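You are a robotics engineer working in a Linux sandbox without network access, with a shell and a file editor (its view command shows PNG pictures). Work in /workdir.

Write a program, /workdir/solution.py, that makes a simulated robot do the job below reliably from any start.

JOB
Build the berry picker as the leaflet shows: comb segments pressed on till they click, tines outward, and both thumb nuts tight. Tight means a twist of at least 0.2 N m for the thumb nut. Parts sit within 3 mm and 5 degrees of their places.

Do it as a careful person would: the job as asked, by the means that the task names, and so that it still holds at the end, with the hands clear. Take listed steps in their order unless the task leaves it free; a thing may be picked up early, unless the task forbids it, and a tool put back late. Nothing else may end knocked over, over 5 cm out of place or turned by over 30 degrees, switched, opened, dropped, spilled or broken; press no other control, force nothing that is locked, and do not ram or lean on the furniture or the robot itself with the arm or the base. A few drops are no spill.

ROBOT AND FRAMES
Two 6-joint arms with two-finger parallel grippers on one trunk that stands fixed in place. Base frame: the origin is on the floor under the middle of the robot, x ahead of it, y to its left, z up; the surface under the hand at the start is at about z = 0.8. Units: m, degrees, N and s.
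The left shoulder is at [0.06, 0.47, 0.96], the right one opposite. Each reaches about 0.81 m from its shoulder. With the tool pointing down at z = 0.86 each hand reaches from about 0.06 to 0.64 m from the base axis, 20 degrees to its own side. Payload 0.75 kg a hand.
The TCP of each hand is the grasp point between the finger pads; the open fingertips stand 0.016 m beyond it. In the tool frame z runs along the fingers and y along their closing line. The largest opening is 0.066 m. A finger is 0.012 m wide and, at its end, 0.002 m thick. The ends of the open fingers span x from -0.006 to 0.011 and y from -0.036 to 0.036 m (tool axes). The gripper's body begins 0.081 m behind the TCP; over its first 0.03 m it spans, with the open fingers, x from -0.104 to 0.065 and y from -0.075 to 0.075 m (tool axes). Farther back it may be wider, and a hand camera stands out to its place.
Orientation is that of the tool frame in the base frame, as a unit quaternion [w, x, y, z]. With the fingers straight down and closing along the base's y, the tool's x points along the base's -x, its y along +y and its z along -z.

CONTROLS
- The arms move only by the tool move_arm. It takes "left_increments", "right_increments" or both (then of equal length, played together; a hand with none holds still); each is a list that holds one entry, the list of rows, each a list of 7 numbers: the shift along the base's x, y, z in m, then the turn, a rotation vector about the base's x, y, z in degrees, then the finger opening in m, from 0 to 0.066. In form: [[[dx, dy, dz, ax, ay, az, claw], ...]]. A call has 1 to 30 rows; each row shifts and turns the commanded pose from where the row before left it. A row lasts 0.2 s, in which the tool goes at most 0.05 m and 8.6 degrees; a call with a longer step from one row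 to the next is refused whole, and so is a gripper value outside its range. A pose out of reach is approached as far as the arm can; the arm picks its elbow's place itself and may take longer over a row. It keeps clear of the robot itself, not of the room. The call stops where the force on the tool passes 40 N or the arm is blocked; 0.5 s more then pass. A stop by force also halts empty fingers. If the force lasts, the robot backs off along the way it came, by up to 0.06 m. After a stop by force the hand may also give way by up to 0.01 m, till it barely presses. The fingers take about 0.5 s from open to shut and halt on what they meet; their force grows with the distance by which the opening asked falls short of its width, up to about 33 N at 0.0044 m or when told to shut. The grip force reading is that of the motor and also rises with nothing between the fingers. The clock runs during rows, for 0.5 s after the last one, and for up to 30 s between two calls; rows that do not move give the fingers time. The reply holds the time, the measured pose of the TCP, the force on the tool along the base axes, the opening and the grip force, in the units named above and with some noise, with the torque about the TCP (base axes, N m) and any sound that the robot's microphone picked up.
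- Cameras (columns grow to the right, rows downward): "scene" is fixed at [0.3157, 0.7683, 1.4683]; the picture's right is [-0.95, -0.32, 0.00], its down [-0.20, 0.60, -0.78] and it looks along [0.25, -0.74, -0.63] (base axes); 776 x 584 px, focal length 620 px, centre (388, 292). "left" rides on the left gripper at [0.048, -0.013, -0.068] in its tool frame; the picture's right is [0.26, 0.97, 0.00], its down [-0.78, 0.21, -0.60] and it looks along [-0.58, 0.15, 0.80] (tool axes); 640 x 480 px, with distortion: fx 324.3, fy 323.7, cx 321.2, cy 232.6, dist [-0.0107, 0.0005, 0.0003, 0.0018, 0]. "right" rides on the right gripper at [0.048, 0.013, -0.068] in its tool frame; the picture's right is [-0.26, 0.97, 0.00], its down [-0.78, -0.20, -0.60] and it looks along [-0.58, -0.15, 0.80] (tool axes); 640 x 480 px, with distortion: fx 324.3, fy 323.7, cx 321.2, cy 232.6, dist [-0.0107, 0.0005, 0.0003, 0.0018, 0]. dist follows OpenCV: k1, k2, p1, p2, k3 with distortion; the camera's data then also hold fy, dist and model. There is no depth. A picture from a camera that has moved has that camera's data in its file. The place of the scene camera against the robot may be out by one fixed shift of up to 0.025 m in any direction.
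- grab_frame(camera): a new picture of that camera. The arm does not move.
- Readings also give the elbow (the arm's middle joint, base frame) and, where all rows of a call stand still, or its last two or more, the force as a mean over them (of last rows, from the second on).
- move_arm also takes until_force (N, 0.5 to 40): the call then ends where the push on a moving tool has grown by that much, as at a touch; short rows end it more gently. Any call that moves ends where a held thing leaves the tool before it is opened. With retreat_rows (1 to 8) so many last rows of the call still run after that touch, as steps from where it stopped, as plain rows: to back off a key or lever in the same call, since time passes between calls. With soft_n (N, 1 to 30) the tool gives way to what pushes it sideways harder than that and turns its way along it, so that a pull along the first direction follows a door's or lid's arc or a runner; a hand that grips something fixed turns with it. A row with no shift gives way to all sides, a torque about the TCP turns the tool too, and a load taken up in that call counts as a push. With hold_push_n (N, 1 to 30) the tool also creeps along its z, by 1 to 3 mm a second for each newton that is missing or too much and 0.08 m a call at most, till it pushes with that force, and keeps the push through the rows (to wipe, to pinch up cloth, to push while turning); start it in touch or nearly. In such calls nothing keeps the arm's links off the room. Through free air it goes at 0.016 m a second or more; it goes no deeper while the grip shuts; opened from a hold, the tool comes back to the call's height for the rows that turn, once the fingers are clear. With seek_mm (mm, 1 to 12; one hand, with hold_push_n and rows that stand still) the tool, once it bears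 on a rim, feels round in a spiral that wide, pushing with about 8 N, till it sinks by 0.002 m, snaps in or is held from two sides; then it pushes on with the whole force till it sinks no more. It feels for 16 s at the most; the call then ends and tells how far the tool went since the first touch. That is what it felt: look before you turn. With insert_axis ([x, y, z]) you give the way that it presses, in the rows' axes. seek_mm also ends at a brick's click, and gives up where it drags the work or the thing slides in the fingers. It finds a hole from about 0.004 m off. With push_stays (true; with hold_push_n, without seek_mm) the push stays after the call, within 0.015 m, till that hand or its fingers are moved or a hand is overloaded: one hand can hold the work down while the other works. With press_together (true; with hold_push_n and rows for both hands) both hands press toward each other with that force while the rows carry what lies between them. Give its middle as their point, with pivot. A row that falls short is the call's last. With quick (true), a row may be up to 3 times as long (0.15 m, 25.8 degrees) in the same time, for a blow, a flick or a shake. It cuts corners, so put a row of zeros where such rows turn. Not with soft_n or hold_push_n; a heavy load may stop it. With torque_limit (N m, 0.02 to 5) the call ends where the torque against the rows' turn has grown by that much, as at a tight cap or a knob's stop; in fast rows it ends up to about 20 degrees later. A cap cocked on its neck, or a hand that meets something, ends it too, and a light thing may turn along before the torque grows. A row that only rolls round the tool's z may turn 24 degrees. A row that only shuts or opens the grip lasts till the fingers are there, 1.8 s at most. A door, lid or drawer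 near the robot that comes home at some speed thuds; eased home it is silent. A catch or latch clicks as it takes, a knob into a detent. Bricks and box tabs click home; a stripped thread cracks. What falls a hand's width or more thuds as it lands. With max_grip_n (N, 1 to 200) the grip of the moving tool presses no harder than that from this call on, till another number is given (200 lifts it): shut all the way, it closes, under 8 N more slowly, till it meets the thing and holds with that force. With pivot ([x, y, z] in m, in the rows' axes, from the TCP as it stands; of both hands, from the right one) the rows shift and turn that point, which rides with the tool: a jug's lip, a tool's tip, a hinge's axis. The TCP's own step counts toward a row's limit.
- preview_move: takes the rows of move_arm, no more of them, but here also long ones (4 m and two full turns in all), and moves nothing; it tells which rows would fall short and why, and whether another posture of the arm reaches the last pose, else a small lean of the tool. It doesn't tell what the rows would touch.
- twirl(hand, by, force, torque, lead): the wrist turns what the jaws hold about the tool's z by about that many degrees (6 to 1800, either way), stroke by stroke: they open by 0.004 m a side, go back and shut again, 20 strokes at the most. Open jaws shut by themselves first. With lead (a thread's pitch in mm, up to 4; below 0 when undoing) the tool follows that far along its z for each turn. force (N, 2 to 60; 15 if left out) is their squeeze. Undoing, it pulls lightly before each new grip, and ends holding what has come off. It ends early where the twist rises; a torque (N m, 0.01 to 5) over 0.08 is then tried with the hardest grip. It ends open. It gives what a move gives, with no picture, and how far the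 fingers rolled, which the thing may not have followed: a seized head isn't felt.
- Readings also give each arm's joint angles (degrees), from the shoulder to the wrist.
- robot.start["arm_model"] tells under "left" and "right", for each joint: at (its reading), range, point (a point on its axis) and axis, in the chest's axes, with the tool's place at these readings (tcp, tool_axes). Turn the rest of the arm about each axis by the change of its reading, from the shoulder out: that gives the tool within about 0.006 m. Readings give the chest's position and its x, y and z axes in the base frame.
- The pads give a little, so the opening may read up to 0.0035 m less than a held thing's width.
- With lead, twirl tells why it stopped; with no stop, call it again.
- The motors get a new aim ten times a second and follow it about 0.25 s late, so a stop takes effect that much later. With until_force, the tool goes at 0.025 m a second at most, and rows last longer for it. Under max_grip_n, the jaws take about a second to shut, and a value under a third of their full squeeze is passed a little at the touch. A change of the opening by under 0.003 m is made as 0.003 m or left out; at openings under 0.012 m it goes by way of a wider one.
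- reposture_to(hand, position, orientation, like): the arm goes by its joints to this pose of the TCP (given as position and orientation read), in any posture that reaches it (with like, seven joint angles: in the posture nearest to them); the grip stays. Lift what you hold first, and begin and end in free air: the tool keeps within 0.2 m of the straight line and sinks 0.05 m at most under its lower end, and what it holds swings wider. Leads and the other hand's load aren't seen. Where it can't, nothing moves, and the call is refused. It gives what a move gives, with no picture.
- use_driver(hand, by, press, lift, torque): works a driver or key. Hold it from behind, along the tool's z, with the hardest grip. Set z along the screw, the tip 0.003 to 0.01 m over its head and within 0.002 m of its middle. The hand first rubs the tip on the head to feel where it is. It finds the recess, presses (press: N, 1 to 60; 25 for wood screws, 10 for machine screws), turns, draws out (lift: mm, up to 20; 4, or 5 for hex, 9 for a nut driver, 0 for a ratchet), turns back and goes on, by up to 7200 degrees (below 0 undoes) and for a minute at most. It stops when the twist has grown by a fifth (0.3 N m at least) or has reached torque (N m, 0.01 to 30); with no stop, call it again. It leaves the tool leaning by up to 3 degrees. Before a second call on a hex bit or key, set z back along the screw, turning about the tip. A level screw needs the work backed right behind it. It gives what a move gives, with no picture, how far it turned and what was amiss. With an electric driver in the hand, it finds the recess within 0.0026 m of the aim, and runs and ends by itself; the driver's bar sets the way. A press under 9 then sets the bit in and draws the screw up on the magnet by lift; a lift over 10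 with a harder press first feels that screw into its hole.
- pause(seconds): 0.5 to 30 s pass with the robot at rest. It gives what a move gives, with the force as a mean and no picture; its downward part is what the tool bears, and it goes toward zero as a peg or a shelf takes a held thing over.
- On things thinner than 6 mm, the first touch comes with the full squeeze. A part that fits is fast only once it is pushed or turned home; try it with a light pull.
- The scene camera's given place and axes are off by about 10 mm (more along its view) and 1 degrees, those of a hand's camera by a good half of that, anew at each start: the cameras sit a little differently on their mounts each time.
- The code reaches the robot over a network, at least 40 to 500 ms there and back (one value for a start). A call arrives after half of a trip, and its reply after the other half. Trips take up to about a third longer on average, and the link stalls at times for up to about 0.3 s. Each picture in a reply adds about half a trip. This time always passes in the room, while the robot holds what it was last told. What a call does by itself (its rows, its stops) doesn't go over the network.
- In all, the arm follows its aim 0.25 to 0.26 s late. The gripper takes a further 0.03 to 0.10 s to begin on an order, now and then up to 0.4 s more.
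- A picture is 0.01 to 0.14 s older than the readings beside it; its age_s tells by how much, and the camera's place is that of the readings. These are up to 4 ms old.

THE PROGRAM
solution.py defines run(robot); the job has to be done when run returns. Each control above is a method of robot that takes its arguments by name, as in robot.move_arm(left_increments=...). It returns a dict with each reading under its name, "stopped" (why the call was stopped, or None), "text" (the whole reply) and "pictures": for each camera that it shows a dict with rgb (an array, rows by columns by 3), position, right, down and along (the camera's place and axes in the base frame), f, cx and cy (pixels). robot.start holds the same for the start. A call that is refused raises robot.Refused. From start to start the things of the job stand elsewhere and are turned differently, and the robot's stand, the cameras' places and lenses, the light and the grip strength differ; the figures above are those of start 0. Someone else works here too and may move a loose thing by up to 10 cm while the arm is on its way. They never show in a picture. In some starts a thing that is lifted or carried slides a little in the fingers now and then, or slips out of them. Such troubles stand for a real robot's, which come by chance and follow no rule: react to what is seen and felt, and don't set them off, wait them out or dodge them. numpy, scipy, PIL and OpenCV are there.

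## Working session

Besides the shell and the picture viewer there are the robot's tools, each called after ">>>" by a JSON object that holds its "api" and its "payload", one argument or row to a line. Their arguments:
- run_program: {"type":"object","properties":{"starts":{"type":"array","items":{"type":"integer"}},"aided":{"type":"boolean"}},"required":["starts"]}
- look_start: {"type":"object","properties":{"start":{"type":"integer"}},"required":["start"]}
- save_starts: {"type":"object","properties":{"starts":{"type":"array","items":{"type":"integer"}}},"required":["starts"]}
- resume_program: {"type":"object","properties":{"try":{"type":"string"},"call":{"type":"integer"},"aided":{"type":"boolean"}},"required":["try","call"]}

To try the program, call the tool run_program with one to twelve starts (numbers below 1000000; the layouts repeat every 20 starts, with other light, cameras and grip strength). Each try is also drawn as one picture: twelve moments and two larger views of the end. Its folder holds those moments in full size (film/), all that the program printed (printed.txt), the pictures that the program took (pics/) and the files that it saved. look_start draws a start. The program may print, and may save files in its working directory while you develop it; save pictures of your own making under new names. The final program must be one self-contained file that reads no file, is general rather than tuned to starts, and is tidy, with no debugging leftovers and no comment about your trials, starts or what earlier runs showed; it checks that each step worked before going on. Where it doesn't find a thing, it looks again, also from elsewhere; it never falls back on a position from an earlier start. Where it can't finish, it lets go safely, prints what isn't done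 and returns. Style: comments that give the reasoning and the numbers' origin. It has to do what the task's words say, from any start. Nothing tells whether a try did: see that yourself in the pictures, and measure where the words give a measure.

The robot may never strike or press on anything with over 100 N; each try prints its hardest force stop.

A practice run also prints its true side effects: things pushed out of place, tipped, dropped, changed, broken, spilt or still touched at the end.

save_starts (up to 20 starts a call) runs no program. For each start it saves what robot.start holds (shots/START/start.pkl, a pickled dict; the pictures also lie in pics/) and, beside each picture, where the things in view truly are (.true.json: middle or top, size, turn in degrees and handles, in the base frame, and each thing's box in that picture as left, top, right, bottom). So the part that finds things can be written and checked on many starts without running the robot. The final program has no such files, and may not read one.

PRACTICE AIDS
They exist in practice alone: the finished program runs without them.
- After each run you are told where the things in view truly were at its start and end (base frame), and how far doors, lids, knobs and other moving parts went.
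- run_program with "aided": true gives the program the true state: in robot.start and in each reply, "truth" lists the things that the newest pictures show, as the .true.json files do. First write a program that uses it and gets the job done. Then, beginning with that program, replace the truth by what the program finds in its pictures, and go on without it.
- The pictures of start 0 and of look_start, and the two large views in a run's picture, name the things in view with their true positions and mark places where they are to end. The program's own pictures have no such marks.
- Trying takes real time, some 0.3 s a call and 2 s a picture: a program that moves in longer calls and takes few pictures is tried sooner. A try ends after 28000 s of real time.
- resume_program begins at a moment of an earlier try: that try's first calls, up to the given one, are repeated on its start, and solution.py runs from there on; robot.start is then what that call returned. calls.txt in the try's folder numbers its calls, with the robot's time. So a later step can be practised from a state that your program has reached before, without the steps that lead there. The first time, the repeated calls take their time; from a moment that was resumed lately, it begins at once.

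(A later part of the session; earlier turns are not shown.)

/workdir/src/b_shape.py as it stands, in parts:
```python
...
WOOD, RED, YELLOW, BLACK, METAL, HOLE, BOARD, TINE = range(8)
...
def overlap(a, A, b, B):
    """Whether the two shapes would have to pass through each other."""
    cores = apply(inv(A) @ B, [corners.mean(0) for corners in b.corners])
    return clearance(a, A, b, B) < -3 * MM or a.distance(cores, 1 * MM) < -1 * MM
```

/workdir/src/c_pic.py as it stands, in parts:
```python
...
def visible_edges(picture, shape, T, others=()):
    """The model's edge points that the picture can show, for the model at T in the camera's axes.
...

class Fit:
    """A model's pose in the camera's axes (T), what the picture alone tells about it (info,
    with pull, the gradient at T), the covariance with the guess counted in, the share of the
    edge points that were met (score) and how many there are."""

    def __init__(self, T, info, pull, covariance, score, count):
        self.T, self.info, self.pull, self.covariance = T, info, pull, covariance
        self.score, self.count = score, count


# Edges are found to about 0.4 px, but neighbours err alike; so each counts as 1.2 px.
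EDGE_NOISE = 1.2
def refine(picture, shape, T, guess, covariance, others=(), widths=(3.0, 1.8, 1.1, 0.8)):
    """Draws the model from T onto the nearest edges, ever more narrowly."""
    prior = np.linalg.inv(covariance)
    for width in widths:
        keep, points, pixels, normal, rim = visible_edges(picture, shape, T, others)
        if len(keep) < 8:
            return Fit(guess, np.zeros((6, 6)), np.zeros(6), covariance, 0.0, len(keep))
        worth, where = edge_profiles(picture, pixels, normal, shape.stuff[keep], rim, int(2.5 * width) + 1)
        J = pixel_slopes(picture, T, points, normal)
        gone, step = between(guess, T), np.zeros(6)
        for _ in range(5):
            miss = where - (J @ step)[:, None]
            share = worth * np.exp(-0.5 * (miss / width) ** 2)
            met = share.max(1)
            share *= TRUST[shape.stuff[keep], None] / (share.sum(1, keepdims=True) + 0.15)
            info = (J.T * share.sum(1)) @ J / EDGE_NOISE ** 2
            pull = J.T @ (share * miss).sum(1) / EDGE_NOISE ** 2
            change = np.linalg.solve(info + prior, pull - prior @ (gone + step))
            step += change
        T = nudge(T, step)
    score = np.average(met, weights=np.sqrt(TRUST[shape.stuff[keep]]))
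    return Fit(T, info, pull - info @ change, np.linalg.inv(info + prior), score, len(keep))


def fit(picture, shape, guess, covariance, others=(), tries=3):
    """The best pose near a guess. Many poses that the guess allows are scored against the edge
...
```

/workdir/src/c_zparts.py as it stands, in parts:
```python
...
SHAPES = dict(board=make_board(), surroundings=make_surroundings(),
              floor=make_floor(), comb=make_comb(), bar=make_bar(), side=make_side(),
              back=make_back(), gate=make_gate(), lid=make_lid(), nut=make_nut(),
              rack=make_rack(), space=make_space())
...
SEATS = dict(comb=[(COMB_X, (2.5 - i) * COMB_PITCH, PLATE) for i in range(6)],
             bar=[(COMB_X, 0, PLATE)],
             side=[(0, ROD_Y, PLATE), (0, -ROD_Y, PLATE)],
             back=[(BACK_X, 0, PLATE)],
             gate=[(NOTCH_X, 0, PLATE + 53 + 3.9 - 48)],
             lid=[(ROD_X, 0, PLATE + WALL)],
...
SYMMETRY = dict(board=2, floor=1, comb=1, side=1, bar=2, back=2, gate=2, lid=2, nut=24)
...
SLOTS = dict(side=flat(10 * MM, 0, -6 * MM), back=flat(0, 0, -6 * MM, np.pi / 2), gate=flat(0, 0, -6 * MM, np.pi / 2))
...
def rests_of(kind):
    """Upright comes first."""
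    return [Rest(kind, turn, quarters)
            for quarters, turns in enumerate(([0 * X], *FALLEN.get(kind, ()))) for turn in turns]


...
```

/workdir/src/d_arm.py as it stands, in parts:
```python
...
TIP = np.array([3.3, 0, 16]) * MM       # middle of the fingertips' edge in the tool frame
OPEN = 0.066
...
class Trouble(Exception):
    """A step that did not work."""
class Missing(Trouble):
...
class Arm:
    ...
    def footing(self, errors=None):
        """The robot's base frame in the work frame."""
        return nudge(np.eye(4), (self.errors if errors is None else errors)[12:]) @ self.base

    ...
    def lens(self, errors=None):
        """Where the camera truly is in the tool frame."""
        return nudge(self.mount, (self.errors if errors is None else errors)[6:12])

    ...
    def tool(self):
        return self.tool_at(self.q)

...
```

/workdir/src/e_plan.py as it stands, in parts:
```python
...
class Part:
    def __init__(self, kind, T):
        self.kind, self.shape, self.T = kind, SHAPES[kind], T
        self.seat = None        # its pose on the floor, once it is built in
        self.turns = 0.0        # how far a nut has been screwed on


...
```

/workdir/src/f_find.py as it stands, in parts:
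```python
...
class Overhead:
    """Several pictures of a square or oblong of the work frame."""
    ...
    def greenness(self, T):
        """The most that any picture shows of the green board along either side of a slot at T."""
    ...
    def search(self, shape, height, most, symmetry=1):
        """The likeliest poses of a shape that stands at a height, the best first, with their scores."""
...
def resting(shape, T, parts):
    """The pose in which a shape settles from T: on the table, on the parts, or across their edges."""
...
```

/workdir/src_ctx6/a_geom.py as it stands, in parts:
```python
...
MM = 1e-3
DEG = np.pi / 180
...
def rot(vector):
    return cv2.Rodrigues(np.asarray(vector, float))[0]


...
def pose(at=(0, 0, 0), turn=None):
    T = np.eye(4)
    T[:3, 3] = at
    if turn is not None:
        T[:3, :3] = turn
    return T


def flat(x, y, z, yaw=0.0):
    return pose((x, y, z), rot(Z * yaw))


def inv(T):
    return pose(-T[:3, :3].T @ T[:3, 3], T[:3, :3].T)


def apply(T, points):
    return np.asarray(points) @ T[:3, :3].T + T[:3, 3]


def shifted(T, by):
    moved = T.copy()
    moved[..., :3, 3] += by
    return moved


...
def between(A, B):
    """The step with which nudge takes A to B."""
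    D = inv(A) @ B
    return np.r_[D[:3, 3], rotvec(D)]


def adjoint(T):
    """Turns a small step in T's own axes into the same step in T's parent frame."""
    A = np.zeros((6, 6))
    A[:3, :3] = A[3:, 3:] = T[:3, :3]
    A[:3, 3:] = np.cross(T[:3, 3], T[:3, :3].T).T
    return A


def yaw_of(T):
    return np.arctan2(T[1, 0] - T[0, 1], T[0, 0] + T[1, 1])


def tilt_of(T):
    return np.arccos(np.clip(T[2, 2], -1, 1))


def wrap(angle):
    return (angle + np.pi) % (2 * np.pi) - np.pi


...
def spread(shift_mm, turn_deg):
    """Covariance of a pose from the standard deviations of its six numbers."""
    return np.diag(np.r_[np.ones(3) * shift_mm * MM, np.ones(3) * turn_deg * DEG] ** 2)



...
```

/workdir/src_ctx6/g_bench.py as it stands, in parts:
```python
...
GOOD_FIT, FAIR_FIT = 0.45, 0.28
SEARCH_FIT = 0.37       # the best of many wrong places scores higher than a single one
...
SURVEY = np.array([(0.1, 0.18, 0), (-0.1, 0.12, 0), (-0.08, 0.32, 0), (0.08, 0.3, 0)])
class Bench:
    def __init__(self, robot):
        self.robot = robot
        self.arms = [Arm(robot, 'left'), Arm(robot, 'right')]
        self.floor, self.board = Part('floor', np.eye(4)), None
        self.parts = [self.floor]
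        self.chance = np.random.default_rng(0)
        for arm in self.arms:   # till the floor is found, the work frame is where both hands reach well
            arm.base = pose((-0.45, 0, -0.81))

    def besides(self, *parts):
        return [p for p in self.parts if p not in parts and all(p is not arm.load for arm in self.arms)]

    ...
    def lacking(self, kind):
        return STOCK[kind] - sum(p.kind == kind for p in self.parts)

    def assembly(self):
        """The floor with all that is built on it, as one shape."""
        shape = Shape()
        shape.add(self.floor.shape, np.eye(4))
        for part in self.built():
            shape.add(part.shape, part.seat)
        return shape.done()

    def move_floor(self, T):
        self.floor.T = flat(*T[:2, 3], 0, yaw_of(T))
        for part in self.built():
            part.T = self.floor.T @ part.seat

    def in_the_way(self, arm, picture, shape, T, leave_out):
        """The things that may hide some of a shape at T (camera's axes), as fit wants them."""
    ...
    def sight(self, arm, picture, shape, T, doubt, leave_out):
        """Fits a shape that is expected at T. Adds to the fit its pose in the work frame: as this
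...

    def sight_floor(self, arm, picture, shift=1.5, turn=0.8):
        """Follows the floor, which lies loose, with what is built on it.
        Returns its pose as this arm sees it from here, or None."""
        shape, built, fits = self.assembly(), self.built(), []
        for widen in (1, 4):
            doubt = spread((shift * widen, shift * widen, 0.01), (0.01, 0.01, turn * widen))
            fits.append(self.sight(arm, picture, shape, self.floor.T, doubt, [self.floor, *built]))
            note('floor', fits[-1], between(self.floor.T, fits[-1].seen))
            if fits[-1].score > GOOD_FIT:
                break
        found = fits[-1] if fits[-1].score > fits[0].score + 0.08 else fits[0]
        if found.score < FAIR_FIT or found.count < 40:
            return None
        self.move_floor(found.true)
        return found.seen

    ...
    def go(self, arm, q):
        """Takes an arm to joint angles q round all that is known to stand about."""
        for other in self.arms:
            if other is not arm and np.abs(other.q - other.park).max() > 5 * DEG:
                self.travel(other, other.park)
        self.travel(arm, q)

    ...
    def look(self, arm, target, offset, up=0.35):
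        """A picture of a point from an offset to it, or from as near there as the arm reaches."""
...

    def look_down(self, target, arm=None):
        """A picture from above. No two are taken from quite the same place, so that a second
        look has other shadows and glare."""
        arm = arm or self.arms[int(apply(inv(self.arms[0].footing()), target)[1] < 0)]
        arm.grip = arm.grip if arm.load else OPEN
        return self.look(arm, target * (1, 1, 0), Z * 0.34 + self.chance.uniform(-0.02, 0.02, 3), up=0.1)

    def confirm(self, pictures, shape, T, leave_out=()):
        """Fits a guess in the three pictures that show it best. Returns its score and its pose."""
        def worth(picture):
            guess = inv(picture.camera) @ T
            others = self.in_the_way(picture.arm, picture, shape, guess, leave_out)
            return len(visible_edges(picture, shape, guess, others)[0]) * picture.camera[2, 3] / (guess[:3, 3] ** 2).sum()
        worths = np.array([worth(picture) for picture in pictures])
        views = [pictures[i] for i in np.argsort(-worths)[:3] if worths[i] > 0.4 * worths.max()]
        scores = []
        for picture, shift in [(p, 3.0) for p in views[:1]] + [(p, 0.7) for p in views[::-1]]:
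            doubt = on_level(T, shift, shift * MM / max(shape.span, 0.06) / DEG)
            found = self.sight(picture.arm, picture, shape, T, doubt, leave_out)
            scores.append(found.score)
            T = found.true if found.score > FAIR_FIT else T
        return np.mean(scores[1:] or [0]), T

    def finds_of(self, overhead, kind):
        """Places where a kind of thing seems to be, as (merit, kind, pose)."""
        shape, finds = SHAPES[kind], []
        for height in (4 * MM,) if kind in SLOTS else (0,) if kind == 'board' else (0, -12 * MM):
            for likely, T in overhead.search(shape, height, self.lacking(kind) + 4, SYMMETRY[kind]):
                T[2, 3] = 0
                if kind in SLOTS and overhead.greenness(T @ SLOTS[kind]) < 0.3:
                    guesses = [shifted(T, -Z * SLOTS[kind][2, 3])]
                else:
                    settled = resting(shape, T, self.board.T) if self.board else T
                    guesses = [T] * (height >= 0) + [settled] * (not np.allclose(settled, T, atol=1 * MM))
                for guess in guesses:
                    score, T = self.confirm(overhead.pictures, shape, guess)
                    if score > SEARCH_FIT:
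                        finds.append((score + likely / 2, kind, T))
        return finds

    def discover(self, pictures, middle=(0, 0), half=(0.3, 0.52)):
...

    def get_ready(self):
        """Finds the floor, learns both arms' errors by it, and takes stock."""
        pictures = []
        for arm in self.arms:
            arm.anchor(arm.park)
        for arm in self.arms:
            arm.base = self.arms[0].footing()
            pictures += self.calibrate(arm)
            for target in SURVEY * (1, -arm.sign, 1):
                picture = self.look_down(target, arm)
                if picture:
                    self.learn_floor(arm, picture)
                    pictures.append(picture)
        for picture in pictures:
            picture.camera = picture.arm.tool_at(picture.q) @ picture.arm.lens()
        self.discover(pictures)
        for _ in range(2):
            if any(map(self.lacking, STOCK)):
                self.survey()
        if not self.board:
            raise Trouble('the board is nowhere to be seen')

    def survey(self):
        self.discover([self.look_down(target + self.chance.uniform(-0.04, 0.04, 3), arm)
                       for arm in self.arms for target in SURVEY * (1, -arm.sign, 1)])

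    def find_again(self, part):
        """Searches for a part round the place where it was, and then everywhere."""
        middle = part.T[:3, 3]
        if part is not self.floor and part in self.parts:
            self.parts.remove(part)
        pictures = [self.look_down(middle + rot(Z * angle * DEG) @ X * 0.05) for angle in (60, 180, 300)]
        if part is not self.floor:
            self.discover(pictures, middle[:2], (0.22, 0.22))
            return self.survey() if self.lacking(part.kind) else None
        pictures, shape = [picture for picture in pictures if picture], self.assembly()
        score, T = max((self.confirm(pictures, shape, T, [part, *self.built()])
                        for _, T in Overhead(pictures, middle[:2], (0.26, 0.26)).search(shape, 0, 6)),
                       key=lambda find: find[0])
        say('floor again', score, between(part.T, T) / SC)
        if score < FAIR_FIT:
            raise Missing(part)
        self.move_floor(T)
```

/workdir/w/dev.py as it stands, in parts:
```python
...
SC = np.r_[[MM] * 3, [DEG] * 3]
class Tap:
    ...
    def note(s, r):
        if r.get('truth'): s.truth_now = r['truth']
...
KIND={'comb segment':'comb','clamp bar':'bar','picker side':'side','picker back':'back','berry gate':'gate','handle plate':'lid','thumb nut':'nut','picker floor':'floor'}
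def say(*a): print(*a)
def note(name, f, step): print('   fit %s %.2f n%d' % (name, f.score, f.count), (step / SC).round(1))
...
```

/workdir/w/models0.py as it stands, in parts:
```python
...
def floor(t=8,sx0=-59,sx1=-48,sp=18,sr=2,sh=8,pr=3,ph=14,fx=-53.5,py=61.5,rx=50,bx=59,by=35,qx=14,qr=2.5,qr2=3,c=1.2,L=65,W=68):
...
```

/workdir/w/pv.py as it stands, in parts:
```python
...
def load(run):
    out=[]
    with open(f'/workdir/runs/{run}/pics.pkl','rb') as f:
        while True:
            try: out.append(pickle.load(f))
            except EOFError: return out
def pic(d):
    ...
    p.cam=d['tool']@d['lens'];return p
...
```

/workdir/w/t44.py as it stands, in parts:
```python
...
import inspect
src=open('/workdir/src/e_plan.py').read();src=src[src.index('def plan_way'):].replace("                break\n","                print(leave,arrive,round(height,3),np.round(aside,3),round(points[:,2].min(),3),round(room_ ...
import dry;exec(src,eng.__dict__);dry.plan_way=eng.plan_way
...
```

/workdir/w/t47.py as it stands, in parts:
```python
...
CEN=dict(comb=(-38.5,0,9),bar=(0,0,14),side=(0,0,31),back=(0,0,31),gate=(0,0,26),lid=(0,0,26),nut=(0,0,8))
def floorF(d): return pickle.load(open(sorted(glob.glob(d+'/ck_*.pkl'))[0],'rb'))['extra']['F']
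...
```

View /workdir/runs/030_start53/film.png

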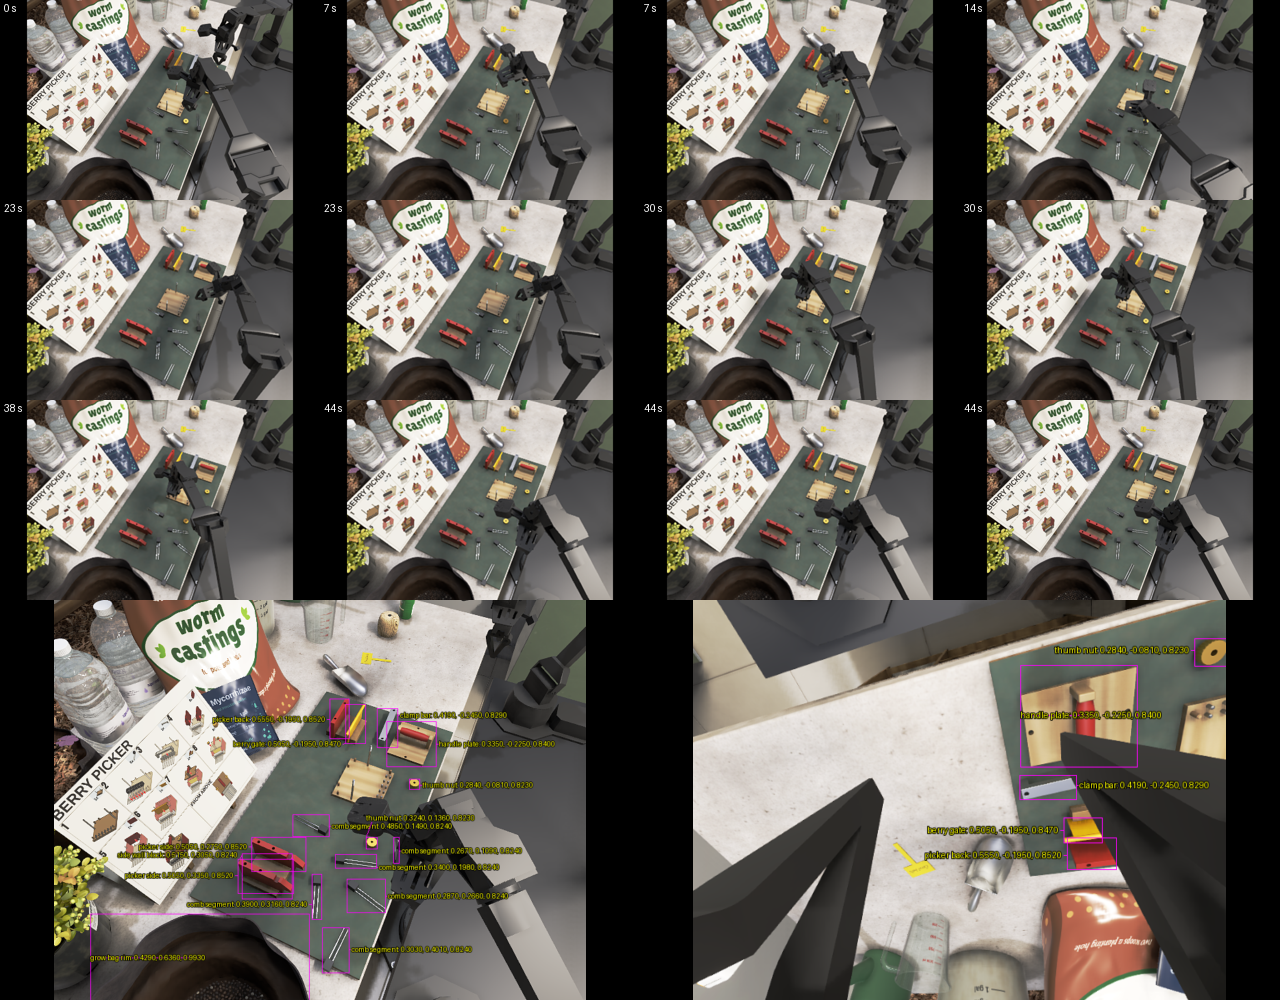

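```bash
cd /workdir/w && cat > t52.py <<'EOF'
# held-part check offline
from pv import *
import glob,time
from t47 import floorF,CEN
LOOSE_ROLL=dict(gate=3.0,lid=1.5)
def check(p,kind,taken,lens,tool):
    shape=SHAPES[kind];pads=pose(TIP-Z*6*MM);roll=LOOSE_ROLL.get(kind,0.3)
    def fit_at(hold,shift,pivot):
        A=adjoint(inv(hold)@pads)
        return fit(p,shape,inv(lens)@hold,A@spread((shift,.15,shift),(roll,pivot,.3))@A.T,tries=2)
    kept=fit_at(taken,.3,.4)
    down=-tool[2,:3]*(1,0,1)
    others=[fit_at(shifted(taken,down*s*MM),1.2,1.0) for s in range(-3,22,3)]
    others+=[fit_at(pads@pose(turn=rot(Y*a*DEG))@inv(pads)@taken,1.0,2.5) for a in range(-35,36,5) if a]
    best=max(others,key=lambda f:f.score*min(f.count/kept.count if kept.count else 1,1))
    return kept,best,between(pads,lens@best.T@inv(taken)@pads)
if __name__=='__main__':
  for s in sys.argv[1].split(','):
    d='/workdir/runs/028_start'+s;F=floorF(d);n=0
    for i,x in enumerate(load(d.split('/')[-1])):
        if not x['hold']: n=0;continue
        n+=1
        if n>5: continue
        k,h=x['hold'];T=x['tool']@h;c=apply(T,np.array(CEN[k])*MM)
        tt=[(np.linalg.norm(apply(inv(F),t['centre'])-c),j) for j,t in enumerate(x['truth']) if KIND.get(t['name'])==k]
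        ct=apply(inv(F),x['truth'][min(tt)[1]]['centre']) if tt and min(tt)[0]<.05 else c*np.nan
        t0=time.time();kept,best,st=check(pic(x),k,h,x['lens'],x['tool'])
        e=lambda f:np.linalg.norm(apply(x['tool']@x['lens']@f.T,np.array(CEN[k])*MM)-ct)/MM
        print(s,i,n,k,'kept %.2f %d best %.2f %d err %.1f %.1f'%(kept.score,kept.count,best.score,best.count,e(kept),e(best)),(st/SC).round(1),'%.1fs'%(time.time()-t0),flush=True)
EOF
(OMP_NUM_THREADS=1 timeout 560 python t52.py 40,42,44,48,53 > o1.txt 2>&1 &  OMP_NUM_THREADS=1 timeout 560 python t52.py 43,52,54,55,45 > o2.txt 2>&1; wait); cat o1.txt o2.txt | wc -l; cat o1.txt o2.txt | awk '$9-$6>0.11 || $6<0.3' | cut -c1-130
```

```text
640
40 21 2 comb kept 0.36 119 best 0.62 118 err 1.0 1.1 [-0.2 -0.1  2.9 -0.1 -0.4  0.2] 0.9s
40 61 2 comb kept 0.53 84 best 0.74 124 err 2.7 1.5 [ 0.7  0.1 -1.2  0.   1.  -0.2] 0.8s
40 106 5 back kept 0.51 72 best 0.63 71 err 0.4 1.2 [-0.2  0.1  0.6  0.1  2.7  0.1] 0.7s
42 57 4 comb kept 0.42 121 best 0.61 90 err 0.9 2.9 [ -0.6   0.1  -0.9  -0.  -22.1  -0. ] 0.8s
42 108 4 gate kept 0.70 30 best 0.87 30 err 0.8 2.1 [ 0.   0.1 -2.2  0.2 -0.3  0.2] 0.6s
44 25 2 comb kept 0.42 119 best 0.55 120 err 0.9 0.5 [ 0.1 -0.   2.1  0.  -1.4 -0. ] 0.8s
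44 28 5 comb kept 0.53 119 best 0.65 120 err 0.8 0.8 [-0.7 -0.   1.4  0.  -0.3 -0. ] 0.7s
44 40 2 comb kept 0.56 127 best 0.69 127 err 1.0 1.2 [-0.4 -0.1  2.2 -0.  -0.3  0.1] 0.9s
44 53 1 comb kept 0.46 127 best 0.61 129 err 1.4 0.8 [-0.1  0.1  2.5 -0.1 -0.2  0.1] 0.8s
44 60 4 comb kept 0.49 121 best 0.70 117 err 0.8 0.9 [-0.3  0.  -0.4 -0.1  2.1  0.1] 0.9s
44 64 1 comb kept 0.48 134 best 0.67 109 err 1.2 2.1 [ -0.6   0.    0.3   0.  -20.   -0.1] 0.8s
44 71 4 comb kept 0.53 133 best 0.67 133 err 0.5 0.4 [-0.1 -0.  -0.7 -0.   1.8  0.1] 0.8s
44 78 4 bar kept 0.25 85 best 0.61 96 err 1.8 2.0 [ 0.1 -0.1  1.1  0.1 -7.1  0.3] 0.7s
48 21 2 comb kept 0.36 127 best 0.49 126 err 1.8 1.5 [ 0.  -0.2  2.4  0.  -0.  -0. ] 0.8s
48 22 3 comb kept 0.38 124 best 0.50 125 err 0.9 1.3 [-0.9  0.   1.6 -0.1  0.4  0.1] 0.9s
48 23 4 comb kept 0.45 127 best 0.56 127 err 1.2 1.1 [-0.7  0.1  1.7 -0.1  0.9  0.1] 0.8s
48 115 4 gate kept 0.65 45 best 0.80 44 err 4.3 2.3 [ 0.2 -0.1 -2.3 -3.1 -0.1  0.1] 0.7s
53 55 2 comb kept 0.58 125 best 0.73 124 err 0.8 1.7 [-0.6  0.   2.   0.   1.2  0. ] 0.9s
43 61 1 comb kept 0.42 130 best 0.75 88 err 1.5 1.7 [-0.1  0.  -0.5 -0.1 -7.9  0.2] 0.9s
43 62 2 comb kept 0.55 130 best 0.76 127 err 0.7 0.4 [ 0.7 -0.  -0.8 -0.1  2.3  0.1] 0.8s
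43 110 2 gate kept 0.73 41 best 0.91 42 err 0.8 0.8 [-0.1 -0.1 -0.7  0.7  3.8  0.1] 0.7s
43 111 3 gate kept 0.78 42 best 0.90 42 err 2.6 2.6 [-0.1 -0.3 -1.4  6.5  0.4 -0.4] 0.7s
43 112 4 gate kept 0.67 42 best 0.91 42 err 1.0 2.9 [-0.1 -0.3 -1.5  6.8  0.4 -0.3] 0.7s
43 113 5 gate kept 0.65 42 best 0.88 42 err 1.3 2.3 [-0.1 -0.3 -1.5  6.9  0.5 -0.4] 0.7s
54 38 4 comb kept 0.34 118 best 0.49 114 err 0.8 1.6 [-0.7  0.1  0.8 -0.1 -4.5  0.2] 0.8s
54 49 4 comb kept 0.43 118 best 0.54 117 err 0.8 0.5 [-1.6  0.   0.1 -0.1 10.2  0.2] 0.9s
54 111 2 back kept 0.40 78 best 0.66 84 err 2.1 1.5 [-0.9 -0.1  3.9 -0.1 -0.4 -0.1] 0.8s
54 113 4 back kept 0.41 78 best 0.55 82 err 1.1 1.6 [-1.3 -0.3  2.6 -0.1 -0.4 -0. ] 0.7s
55 84 1 side kept 0.12 89 best 0.60 95 err 14.8 1.7 [-8.1 -0.1 12.   0.2  1.5  0.3] 0.8s
55 85 2 side kept 0.29 89 best 0.79 94 err 14.0 1.1 [-8.1 -0.1 12.1  0.3  1.7  0.2] 0.8s
55 86 3 side kept 0.05 54 best 0.74 94 err 13.4 0.9 [-7.6  0.2 11.8  0.1  1.4  0.6] 0.8s
55 87 4 side kept 0.24 79 best 0.59 95 err 14.5 1.1 [-7.7  0.3 12.  -0.1  1.3  0.6] 0.8s
55 88 5 side kept 0.06 52 best 0.58 94 err 14.1 1.5 [-7.5  0.2 11.5  0.2  1.4  0.2] 0.8s
45 73 5 comb kept 0.39 114 best 0.65 76 err 1.6 1.7 [ -0.2   0.   -0.5   0.  -14.3  -0. ] 0.9s
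```

```bash
cd /workdir && python - <<'EOF'
import re
def sub(path, old, new, n=1):
    s=open(path).read()
    assert s.count(old)>=1, (path, old)
    open(path,'w').write(s.replace(old,new) if n==0 else s.replace(old,new,n))
def between_(path, a, b, new):
    s=open(path).read(); i=s.index(a); j=s.index(b,i) if b else len(s)
    open(path,'w').write(s[:i]+new+s[j:])
P='src/c_pic.py'
between_(P,'class Fit:','# Edges are found to','''class Fit:
    """A model's pose in the camera's axes (T), what the picture alone tells about it (info,
    with pull, the gradient at T), and the share of the edge points in view that were met (score).
    count is the number of these points, and firm that of those which are not on tines."""

    def __init__(self, T, stuff, score=0.0, info=np.zeros((6, 6)), pull=np.zeros(6)):
        self.T, self.score, self.info, self.pull = T, score, info, pull
        self.count, self.firm = len(stuff), np.sum(stuff != TINE)


''')
sub(P,'return Fit(guess, np.zeros((6, 6)), np.zeros(6), covariance, 0.0, len(keep))','return Fit(guess, shape.stuff[keep])',0)
sub(P,'return Fit(T, info, pull - info @ change, np.linalg.inv(info + prior), score, len(keep))','return Fit(T, shape.stuff[keep], score, info, pull - info @ change)')

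sub('src/e_plan.py',"""        self.turns = 0.0        # how far a nut has been screwed on
""","""        self.lost = False       # whether it has to be searched for
        self.turns = 0.0        # how far a nut has been screwed on
        self.twist = 0.0        # and how tight, once it is
""")

G='src/g_bench.py'
sub(G,"""        self.parts = [self.floor]
""","""        self.parts = [self.floor]
        self.floor_seen = self.floor.T
""")
between_(G,'    def sight_floor(','    def go(','''    def sight_floor(self, arm, picture):
        """Follows the floor, which lies loose, with what is built on it. Returns its pose as this
        arm sees it from here; if it is all but hidden, as it was last seen."""
        shape, built, fits = self.assembly(), self.built(), []
        for shift in (1.5, 6):
            doubt = spread((shift, shift, 0.01), (0.01, 0.01, shift / 2))
            fits.append(self.sight(arm, picture, shape, self.floor.T, doubt, [self.floor, *built]))
            note('floor', fits[-1], between(self.floor.T, fits[-1].seen))
            if fits[-1].score > GOOD_FIT:
                break
        found = fits[-1] if fits[-1].score > fits[0].score + 0.08 else fits[0]
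        if found.score > FAIR_FIT and found.firm >= 40:
            self.floor_seen = found.seen
            self.move_floor(found.true)
        elif found.firm >= 100:
            raise Missing(self.floor)
        return self.floor_seen

    def sight_loose(self, arm, picture, part, doubt):
        """Follows a part that lies about, give or take doubt in mm and degrees.
        Returns its pose as this arm sees it."""
        found = self.sight(arm, picture, part.shape, part.T, lying_doubt(part.T, doubt, doubt), [part])
        note(part.kind, found, between(part.T, found.seen))
        if found.score < FAIR_FIT:
            raise Missing(part)
        part.T = found.true
        return found.seen

    def sight_load(self, arm, picture):
        """Checks how the part sits between the fingers; tells whether it has been seen there.

        One camera tells little along its line of sight, so the hold found at the picking stands
        until the part has plainly slid down the pads or turned on them."""
        pads = pose(TIP - Z * 6 * MM)
        roll = dict(gate=3.0, lid=1.5).get(arm.load.kind, 0.3)      # these two are held by round bars

        def fit_at(hold, shift, turn):
            A = adjoint(inv(hold) @ pads)
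            doubt = A @ spread((shift, 0.15, shift), (roll, turn, 0.3)) @ A.T
            return fit(picture, arm.load.shape, inv(arm.lens()) @ hold, doubt, tries=2)

        kept, down = fit_at(arm.taken, 0.3, 0.4), -arm.tool[2, :3] * (1, 0, 1)
        others = [fit_at(shifted(arm.taken, down * way * MM), 1.2, 1.0) for way in range(-6, 22, 3)]
        others += [fit_at(pads @ pose(turn=rot(Y * angle * DEG)) @ inv(pads) @ arm.taken, 1.0, 2.5)
                   for angle in range(-35, 36, 5) if angle]
        for other in others:
            other.score *= min(other.count / max(kept.count, 1), 1)
        slid = max(others, key=lambda other: other.score)
        note('held ' + arm.load.kind, kept, between(inv(arm.lens()) @ arm.taken, kept.T))
        if slid.score > max(kept.score + 0.15, 0.42):
            note('     SLID', slid, between(inv(arm.lens()) @ arm.taken, slid.T))
            arm.hold = arm.taken = arm.lens() @ slid.T
        elif kept.score > FAIR_FIT:
            arm.hold = arm.lens() @ kept.T
        return max(kept.score, slid.score) > FAIR_FIT

''')
between_(G,'    def look_down(','    def get_ready(','''    def look_down(self, target, arm=None):
        """A picture from above. No two are taken from quite the same place, so that a second
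        look has other shadows and glare."""
        arm = arm or min(self.arms, key=lambda arm: (
            bool(arm.load), np.linalg.norm(apply(arm.footing(), arm.shoulder) - target)))
        arm.grip = arm.grip if arm.load else OPEN
        return self.look(arm, target * (1, 1, 0), Z * 0.34 + self.chance.uniform(-0.02, 0.02, 3), up=0.1)

    def confirm(self, pictures, shape, T, leave_out=(), doubt=3.0):
        """Fits a guess in the three pictures that show it best. Returns its score and its pose."""
        def worth(picture):
            guess = inv(picture.camera) @ T
            others = self.in_the_way(picture.arm, picture, shape, guess, leave_out)
            return len(visible_edges(picture, shape, guess, others)[0]) * picture.camera[2, 3] / (guess[:3, 3] ** 2).sum()
        worths = np.array([worth(picture) for picture in pictures])
        views = [pictures[i] for i in np.argsort(-worths)[:3] if worths[i] > 0.4 * worths.max()]
        scores = []
        for picture, shift in [(p, doubt) for p in views[:1]] + [(p, 0.7) for p in views[::-1]]:
            turn = shift * MM / max(shape.span, 0.06) / DEG
            found = self.sight(picture.arm, picture, shape, T, lying_doubt(T, shift, turn), leave_out)
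            scores.append(found.score)
            T = found.true if found.score > FAIR_FIT else T
        return np.mean(scores[1:] or [0]), T

    def is_free(self, shape, T):
        return not any(overlap(shape, T, p.shape, p.T) for p in self.besides() if p.kind in ('floor', *SEATS))

    def guesses(self, overhead, kind, rest, height):
        """Where a thing may lie in a given way at about a given height, the likeliest first."""
        for likely, T in overhead.search(rest.shape, height, 40, 1 if rest.quarters else SYMMETRY[kind]):
            T[2, 3] = 0
            if kind == 'board' or not self.board:
                poses = [T]
            elif kind in SLOTS and not rest.quarters and overhead.greenness(T @ SLOTS[kind]) < 0.3:
                poses = [shifted(T, -Z * SLOTS[kind][2, 3])]
            else:
                poses = [T, resting(rest.shape, T, [self.board]), resting(rest.shape, T, self.besides())]
            for i, U in enumerate(poses):
                is_new = not any(np.allclose(U, other, atol=1 * MM) for other in poses[:i])
                if is_new and abs(U[2, 3] - height) < 10 * MM and self.is_free(rest.shape, U):
                    yield likely, U

    def finds_of(self, overhead, kind, fallen):
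        """Places where a kind of thing seems to be, as (merit, kind, pose). It stands in a rack, on
        the board or on the table; if it may have fallen, it lies any way up, also on other things."""
        heights = [4] if kind in SLOTS else [0] if kind == 'board' else [0, -12]
        if fallen and kind != 'board':
            heights = [0, -12, 12] + [80] * (kind == 'nut')
        finds = []
        for rest, height in itertools.product(rests_of(kind)[:None if fallen else 1], heights):
            for likely, guess in itertools.islice(self.guesses(overhead, kind, rest, height * MM), self.lacking(kind) + 4):
                score, T = self.confirm(overhead.pictures, rest.shape, guess)
                if FAIR_FIT < score < GOOD_FIT:
                    again = self.confirm(overhead.pictures, rest.shape, T, doubt=6.0)
                    score, T = again if again[0] > score + 0.05 else (score, T)
                if score > SEARCH_FIT:
                    finds.append((score + likely / 2 - 0.03 * bool(rest.quarters), kind, T @ rest.T))
        return finds

    def discover(self, pictures, middle=(0, 0), half=(0.3, 0.52), fallen=True, finds=()):
        """Searches pictures for the things that are not accounted for. A side and a back look much
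        alike, so all kinds of part compete for each place."""
        overhead = Overhead(pictures, middle, half)
        for kinds, given in ((['board'], ()), (SEATS, finds)) if pictures else ():
            found = [find for kind in filter(self.lacking, kinds) for find in self.finds_of(overhead, kind, fallen)]
            for find in sorted([*given, *found], key=lambda find: -find[0]):
                merit, kind, T = find
                if self.lacking(kind) and (any(find is other for other in given) or self.is_free(SHAPES[kind], T)):
                    say('found', kind, '%.2f' % merit, (T[:3, 3] / MM).round(), round(yaw_of(T) / DEG), round(tilt_of(T) / DEG))
                    self.take_in(Part(kind, T))
                else: say('      no', kind, '%.2f' % merit, (T[:3, 3] / MM).round(), round(yaw_of(T) / DEG), round(tilt_of(T) / DEG))

    def take_in(self, part):
        self.parts.append(part)
        if part.kind == 'board':
            self.board, part.T = part, flat(*part.T[:2, 3], 0, wrap(2 * yaw_of(part.T)) / 2)
            self.parts.append(Part('surroundings', part.T))
        elif part.kind in SLOTS and 3 * MM < part.T[2, 3] < 7.5 * MM and tilt_of(part.T) < 10 * DEG:
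            rack = Part('rack', part.T @ SLOTS[part.kind])
            self.parts = [p for p in self.parts
                          if p.kind != 'rack' or np.linalg.norm(p.T[:3, 3] - rack.T[:3, 3]) > 0.03] + [rack]

''')
sub(G,"        self.discover(pictures)\n","        self.discover(pictures, fallen=False)\n")
between_(G,'    def survey(',None,'''    def survey(self):
        pictures = [self.look_down(target + self.chance.uniform(-0.04, 0.04, 3), arm)
                    for arm in self.arms for target in SURVEY * (1, -arm.sign, 1)]
        self.discover([picture for picture in pictures if picture])

    def look_around(self, T):
        pictures = [self.look_down(T[:3, 3] + rot(Z * angle * DEG) @ X * 0.05) for angle in (60, 180, 300)]
        if not any(pictures):
            raise Trouble('no hand can look there')
        return [picture for picture in pictures if picture]

    def find_floor_again(self):
        pictures, shape = self.look_around(self.floor.T), self.assembly()
        guesses = [T for _, T in Overhead(pictures, self.floor.T[:2, 3], (0.26, 0.26)).search(shape, 0, 6)]
        score, T = max((self.confirm(pictures, shape, T, [self.floor, *self.built()]) for T in [self.floor.T, *guesses]),
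                       key=lambda find: find[0])
        say('floor again', score, between(self.floor.T, T) / SC)
        if score < FAIR_FIT:
            raise Missing(self.floor)
        self.move_floor(T)
        self.floor.lost, self.floor_seen = False, self.floor.T

    def find_again(self, part):
        """Searches for a part round the place where it was, and then everywhere. It may also be
        there still, or have dropped into its seat."""
        if part is self.floor:
            return self.find_floor_again()
        self.parts.remove(part)
        pictures, finds = self.look_around(part.T), []
        for guess in [part.T] * part.was_at_rest + [self.floor.T @ seat for seat in self.free_seats(part.kind)[:1]]:
            score, T = self.confirm(pictures, part.shape, guess, doubt=1.0)
            if score > GOOD_FIT:
                finds.append((score + 0.25, part.kind, T))
        self.discover(pictures, part.T[:2, 3], (0.22, 0.22), finds=finds)
        if self.lacking(part.kind):
            self.survey()
''')
EOF
```

```text
(no output)
```

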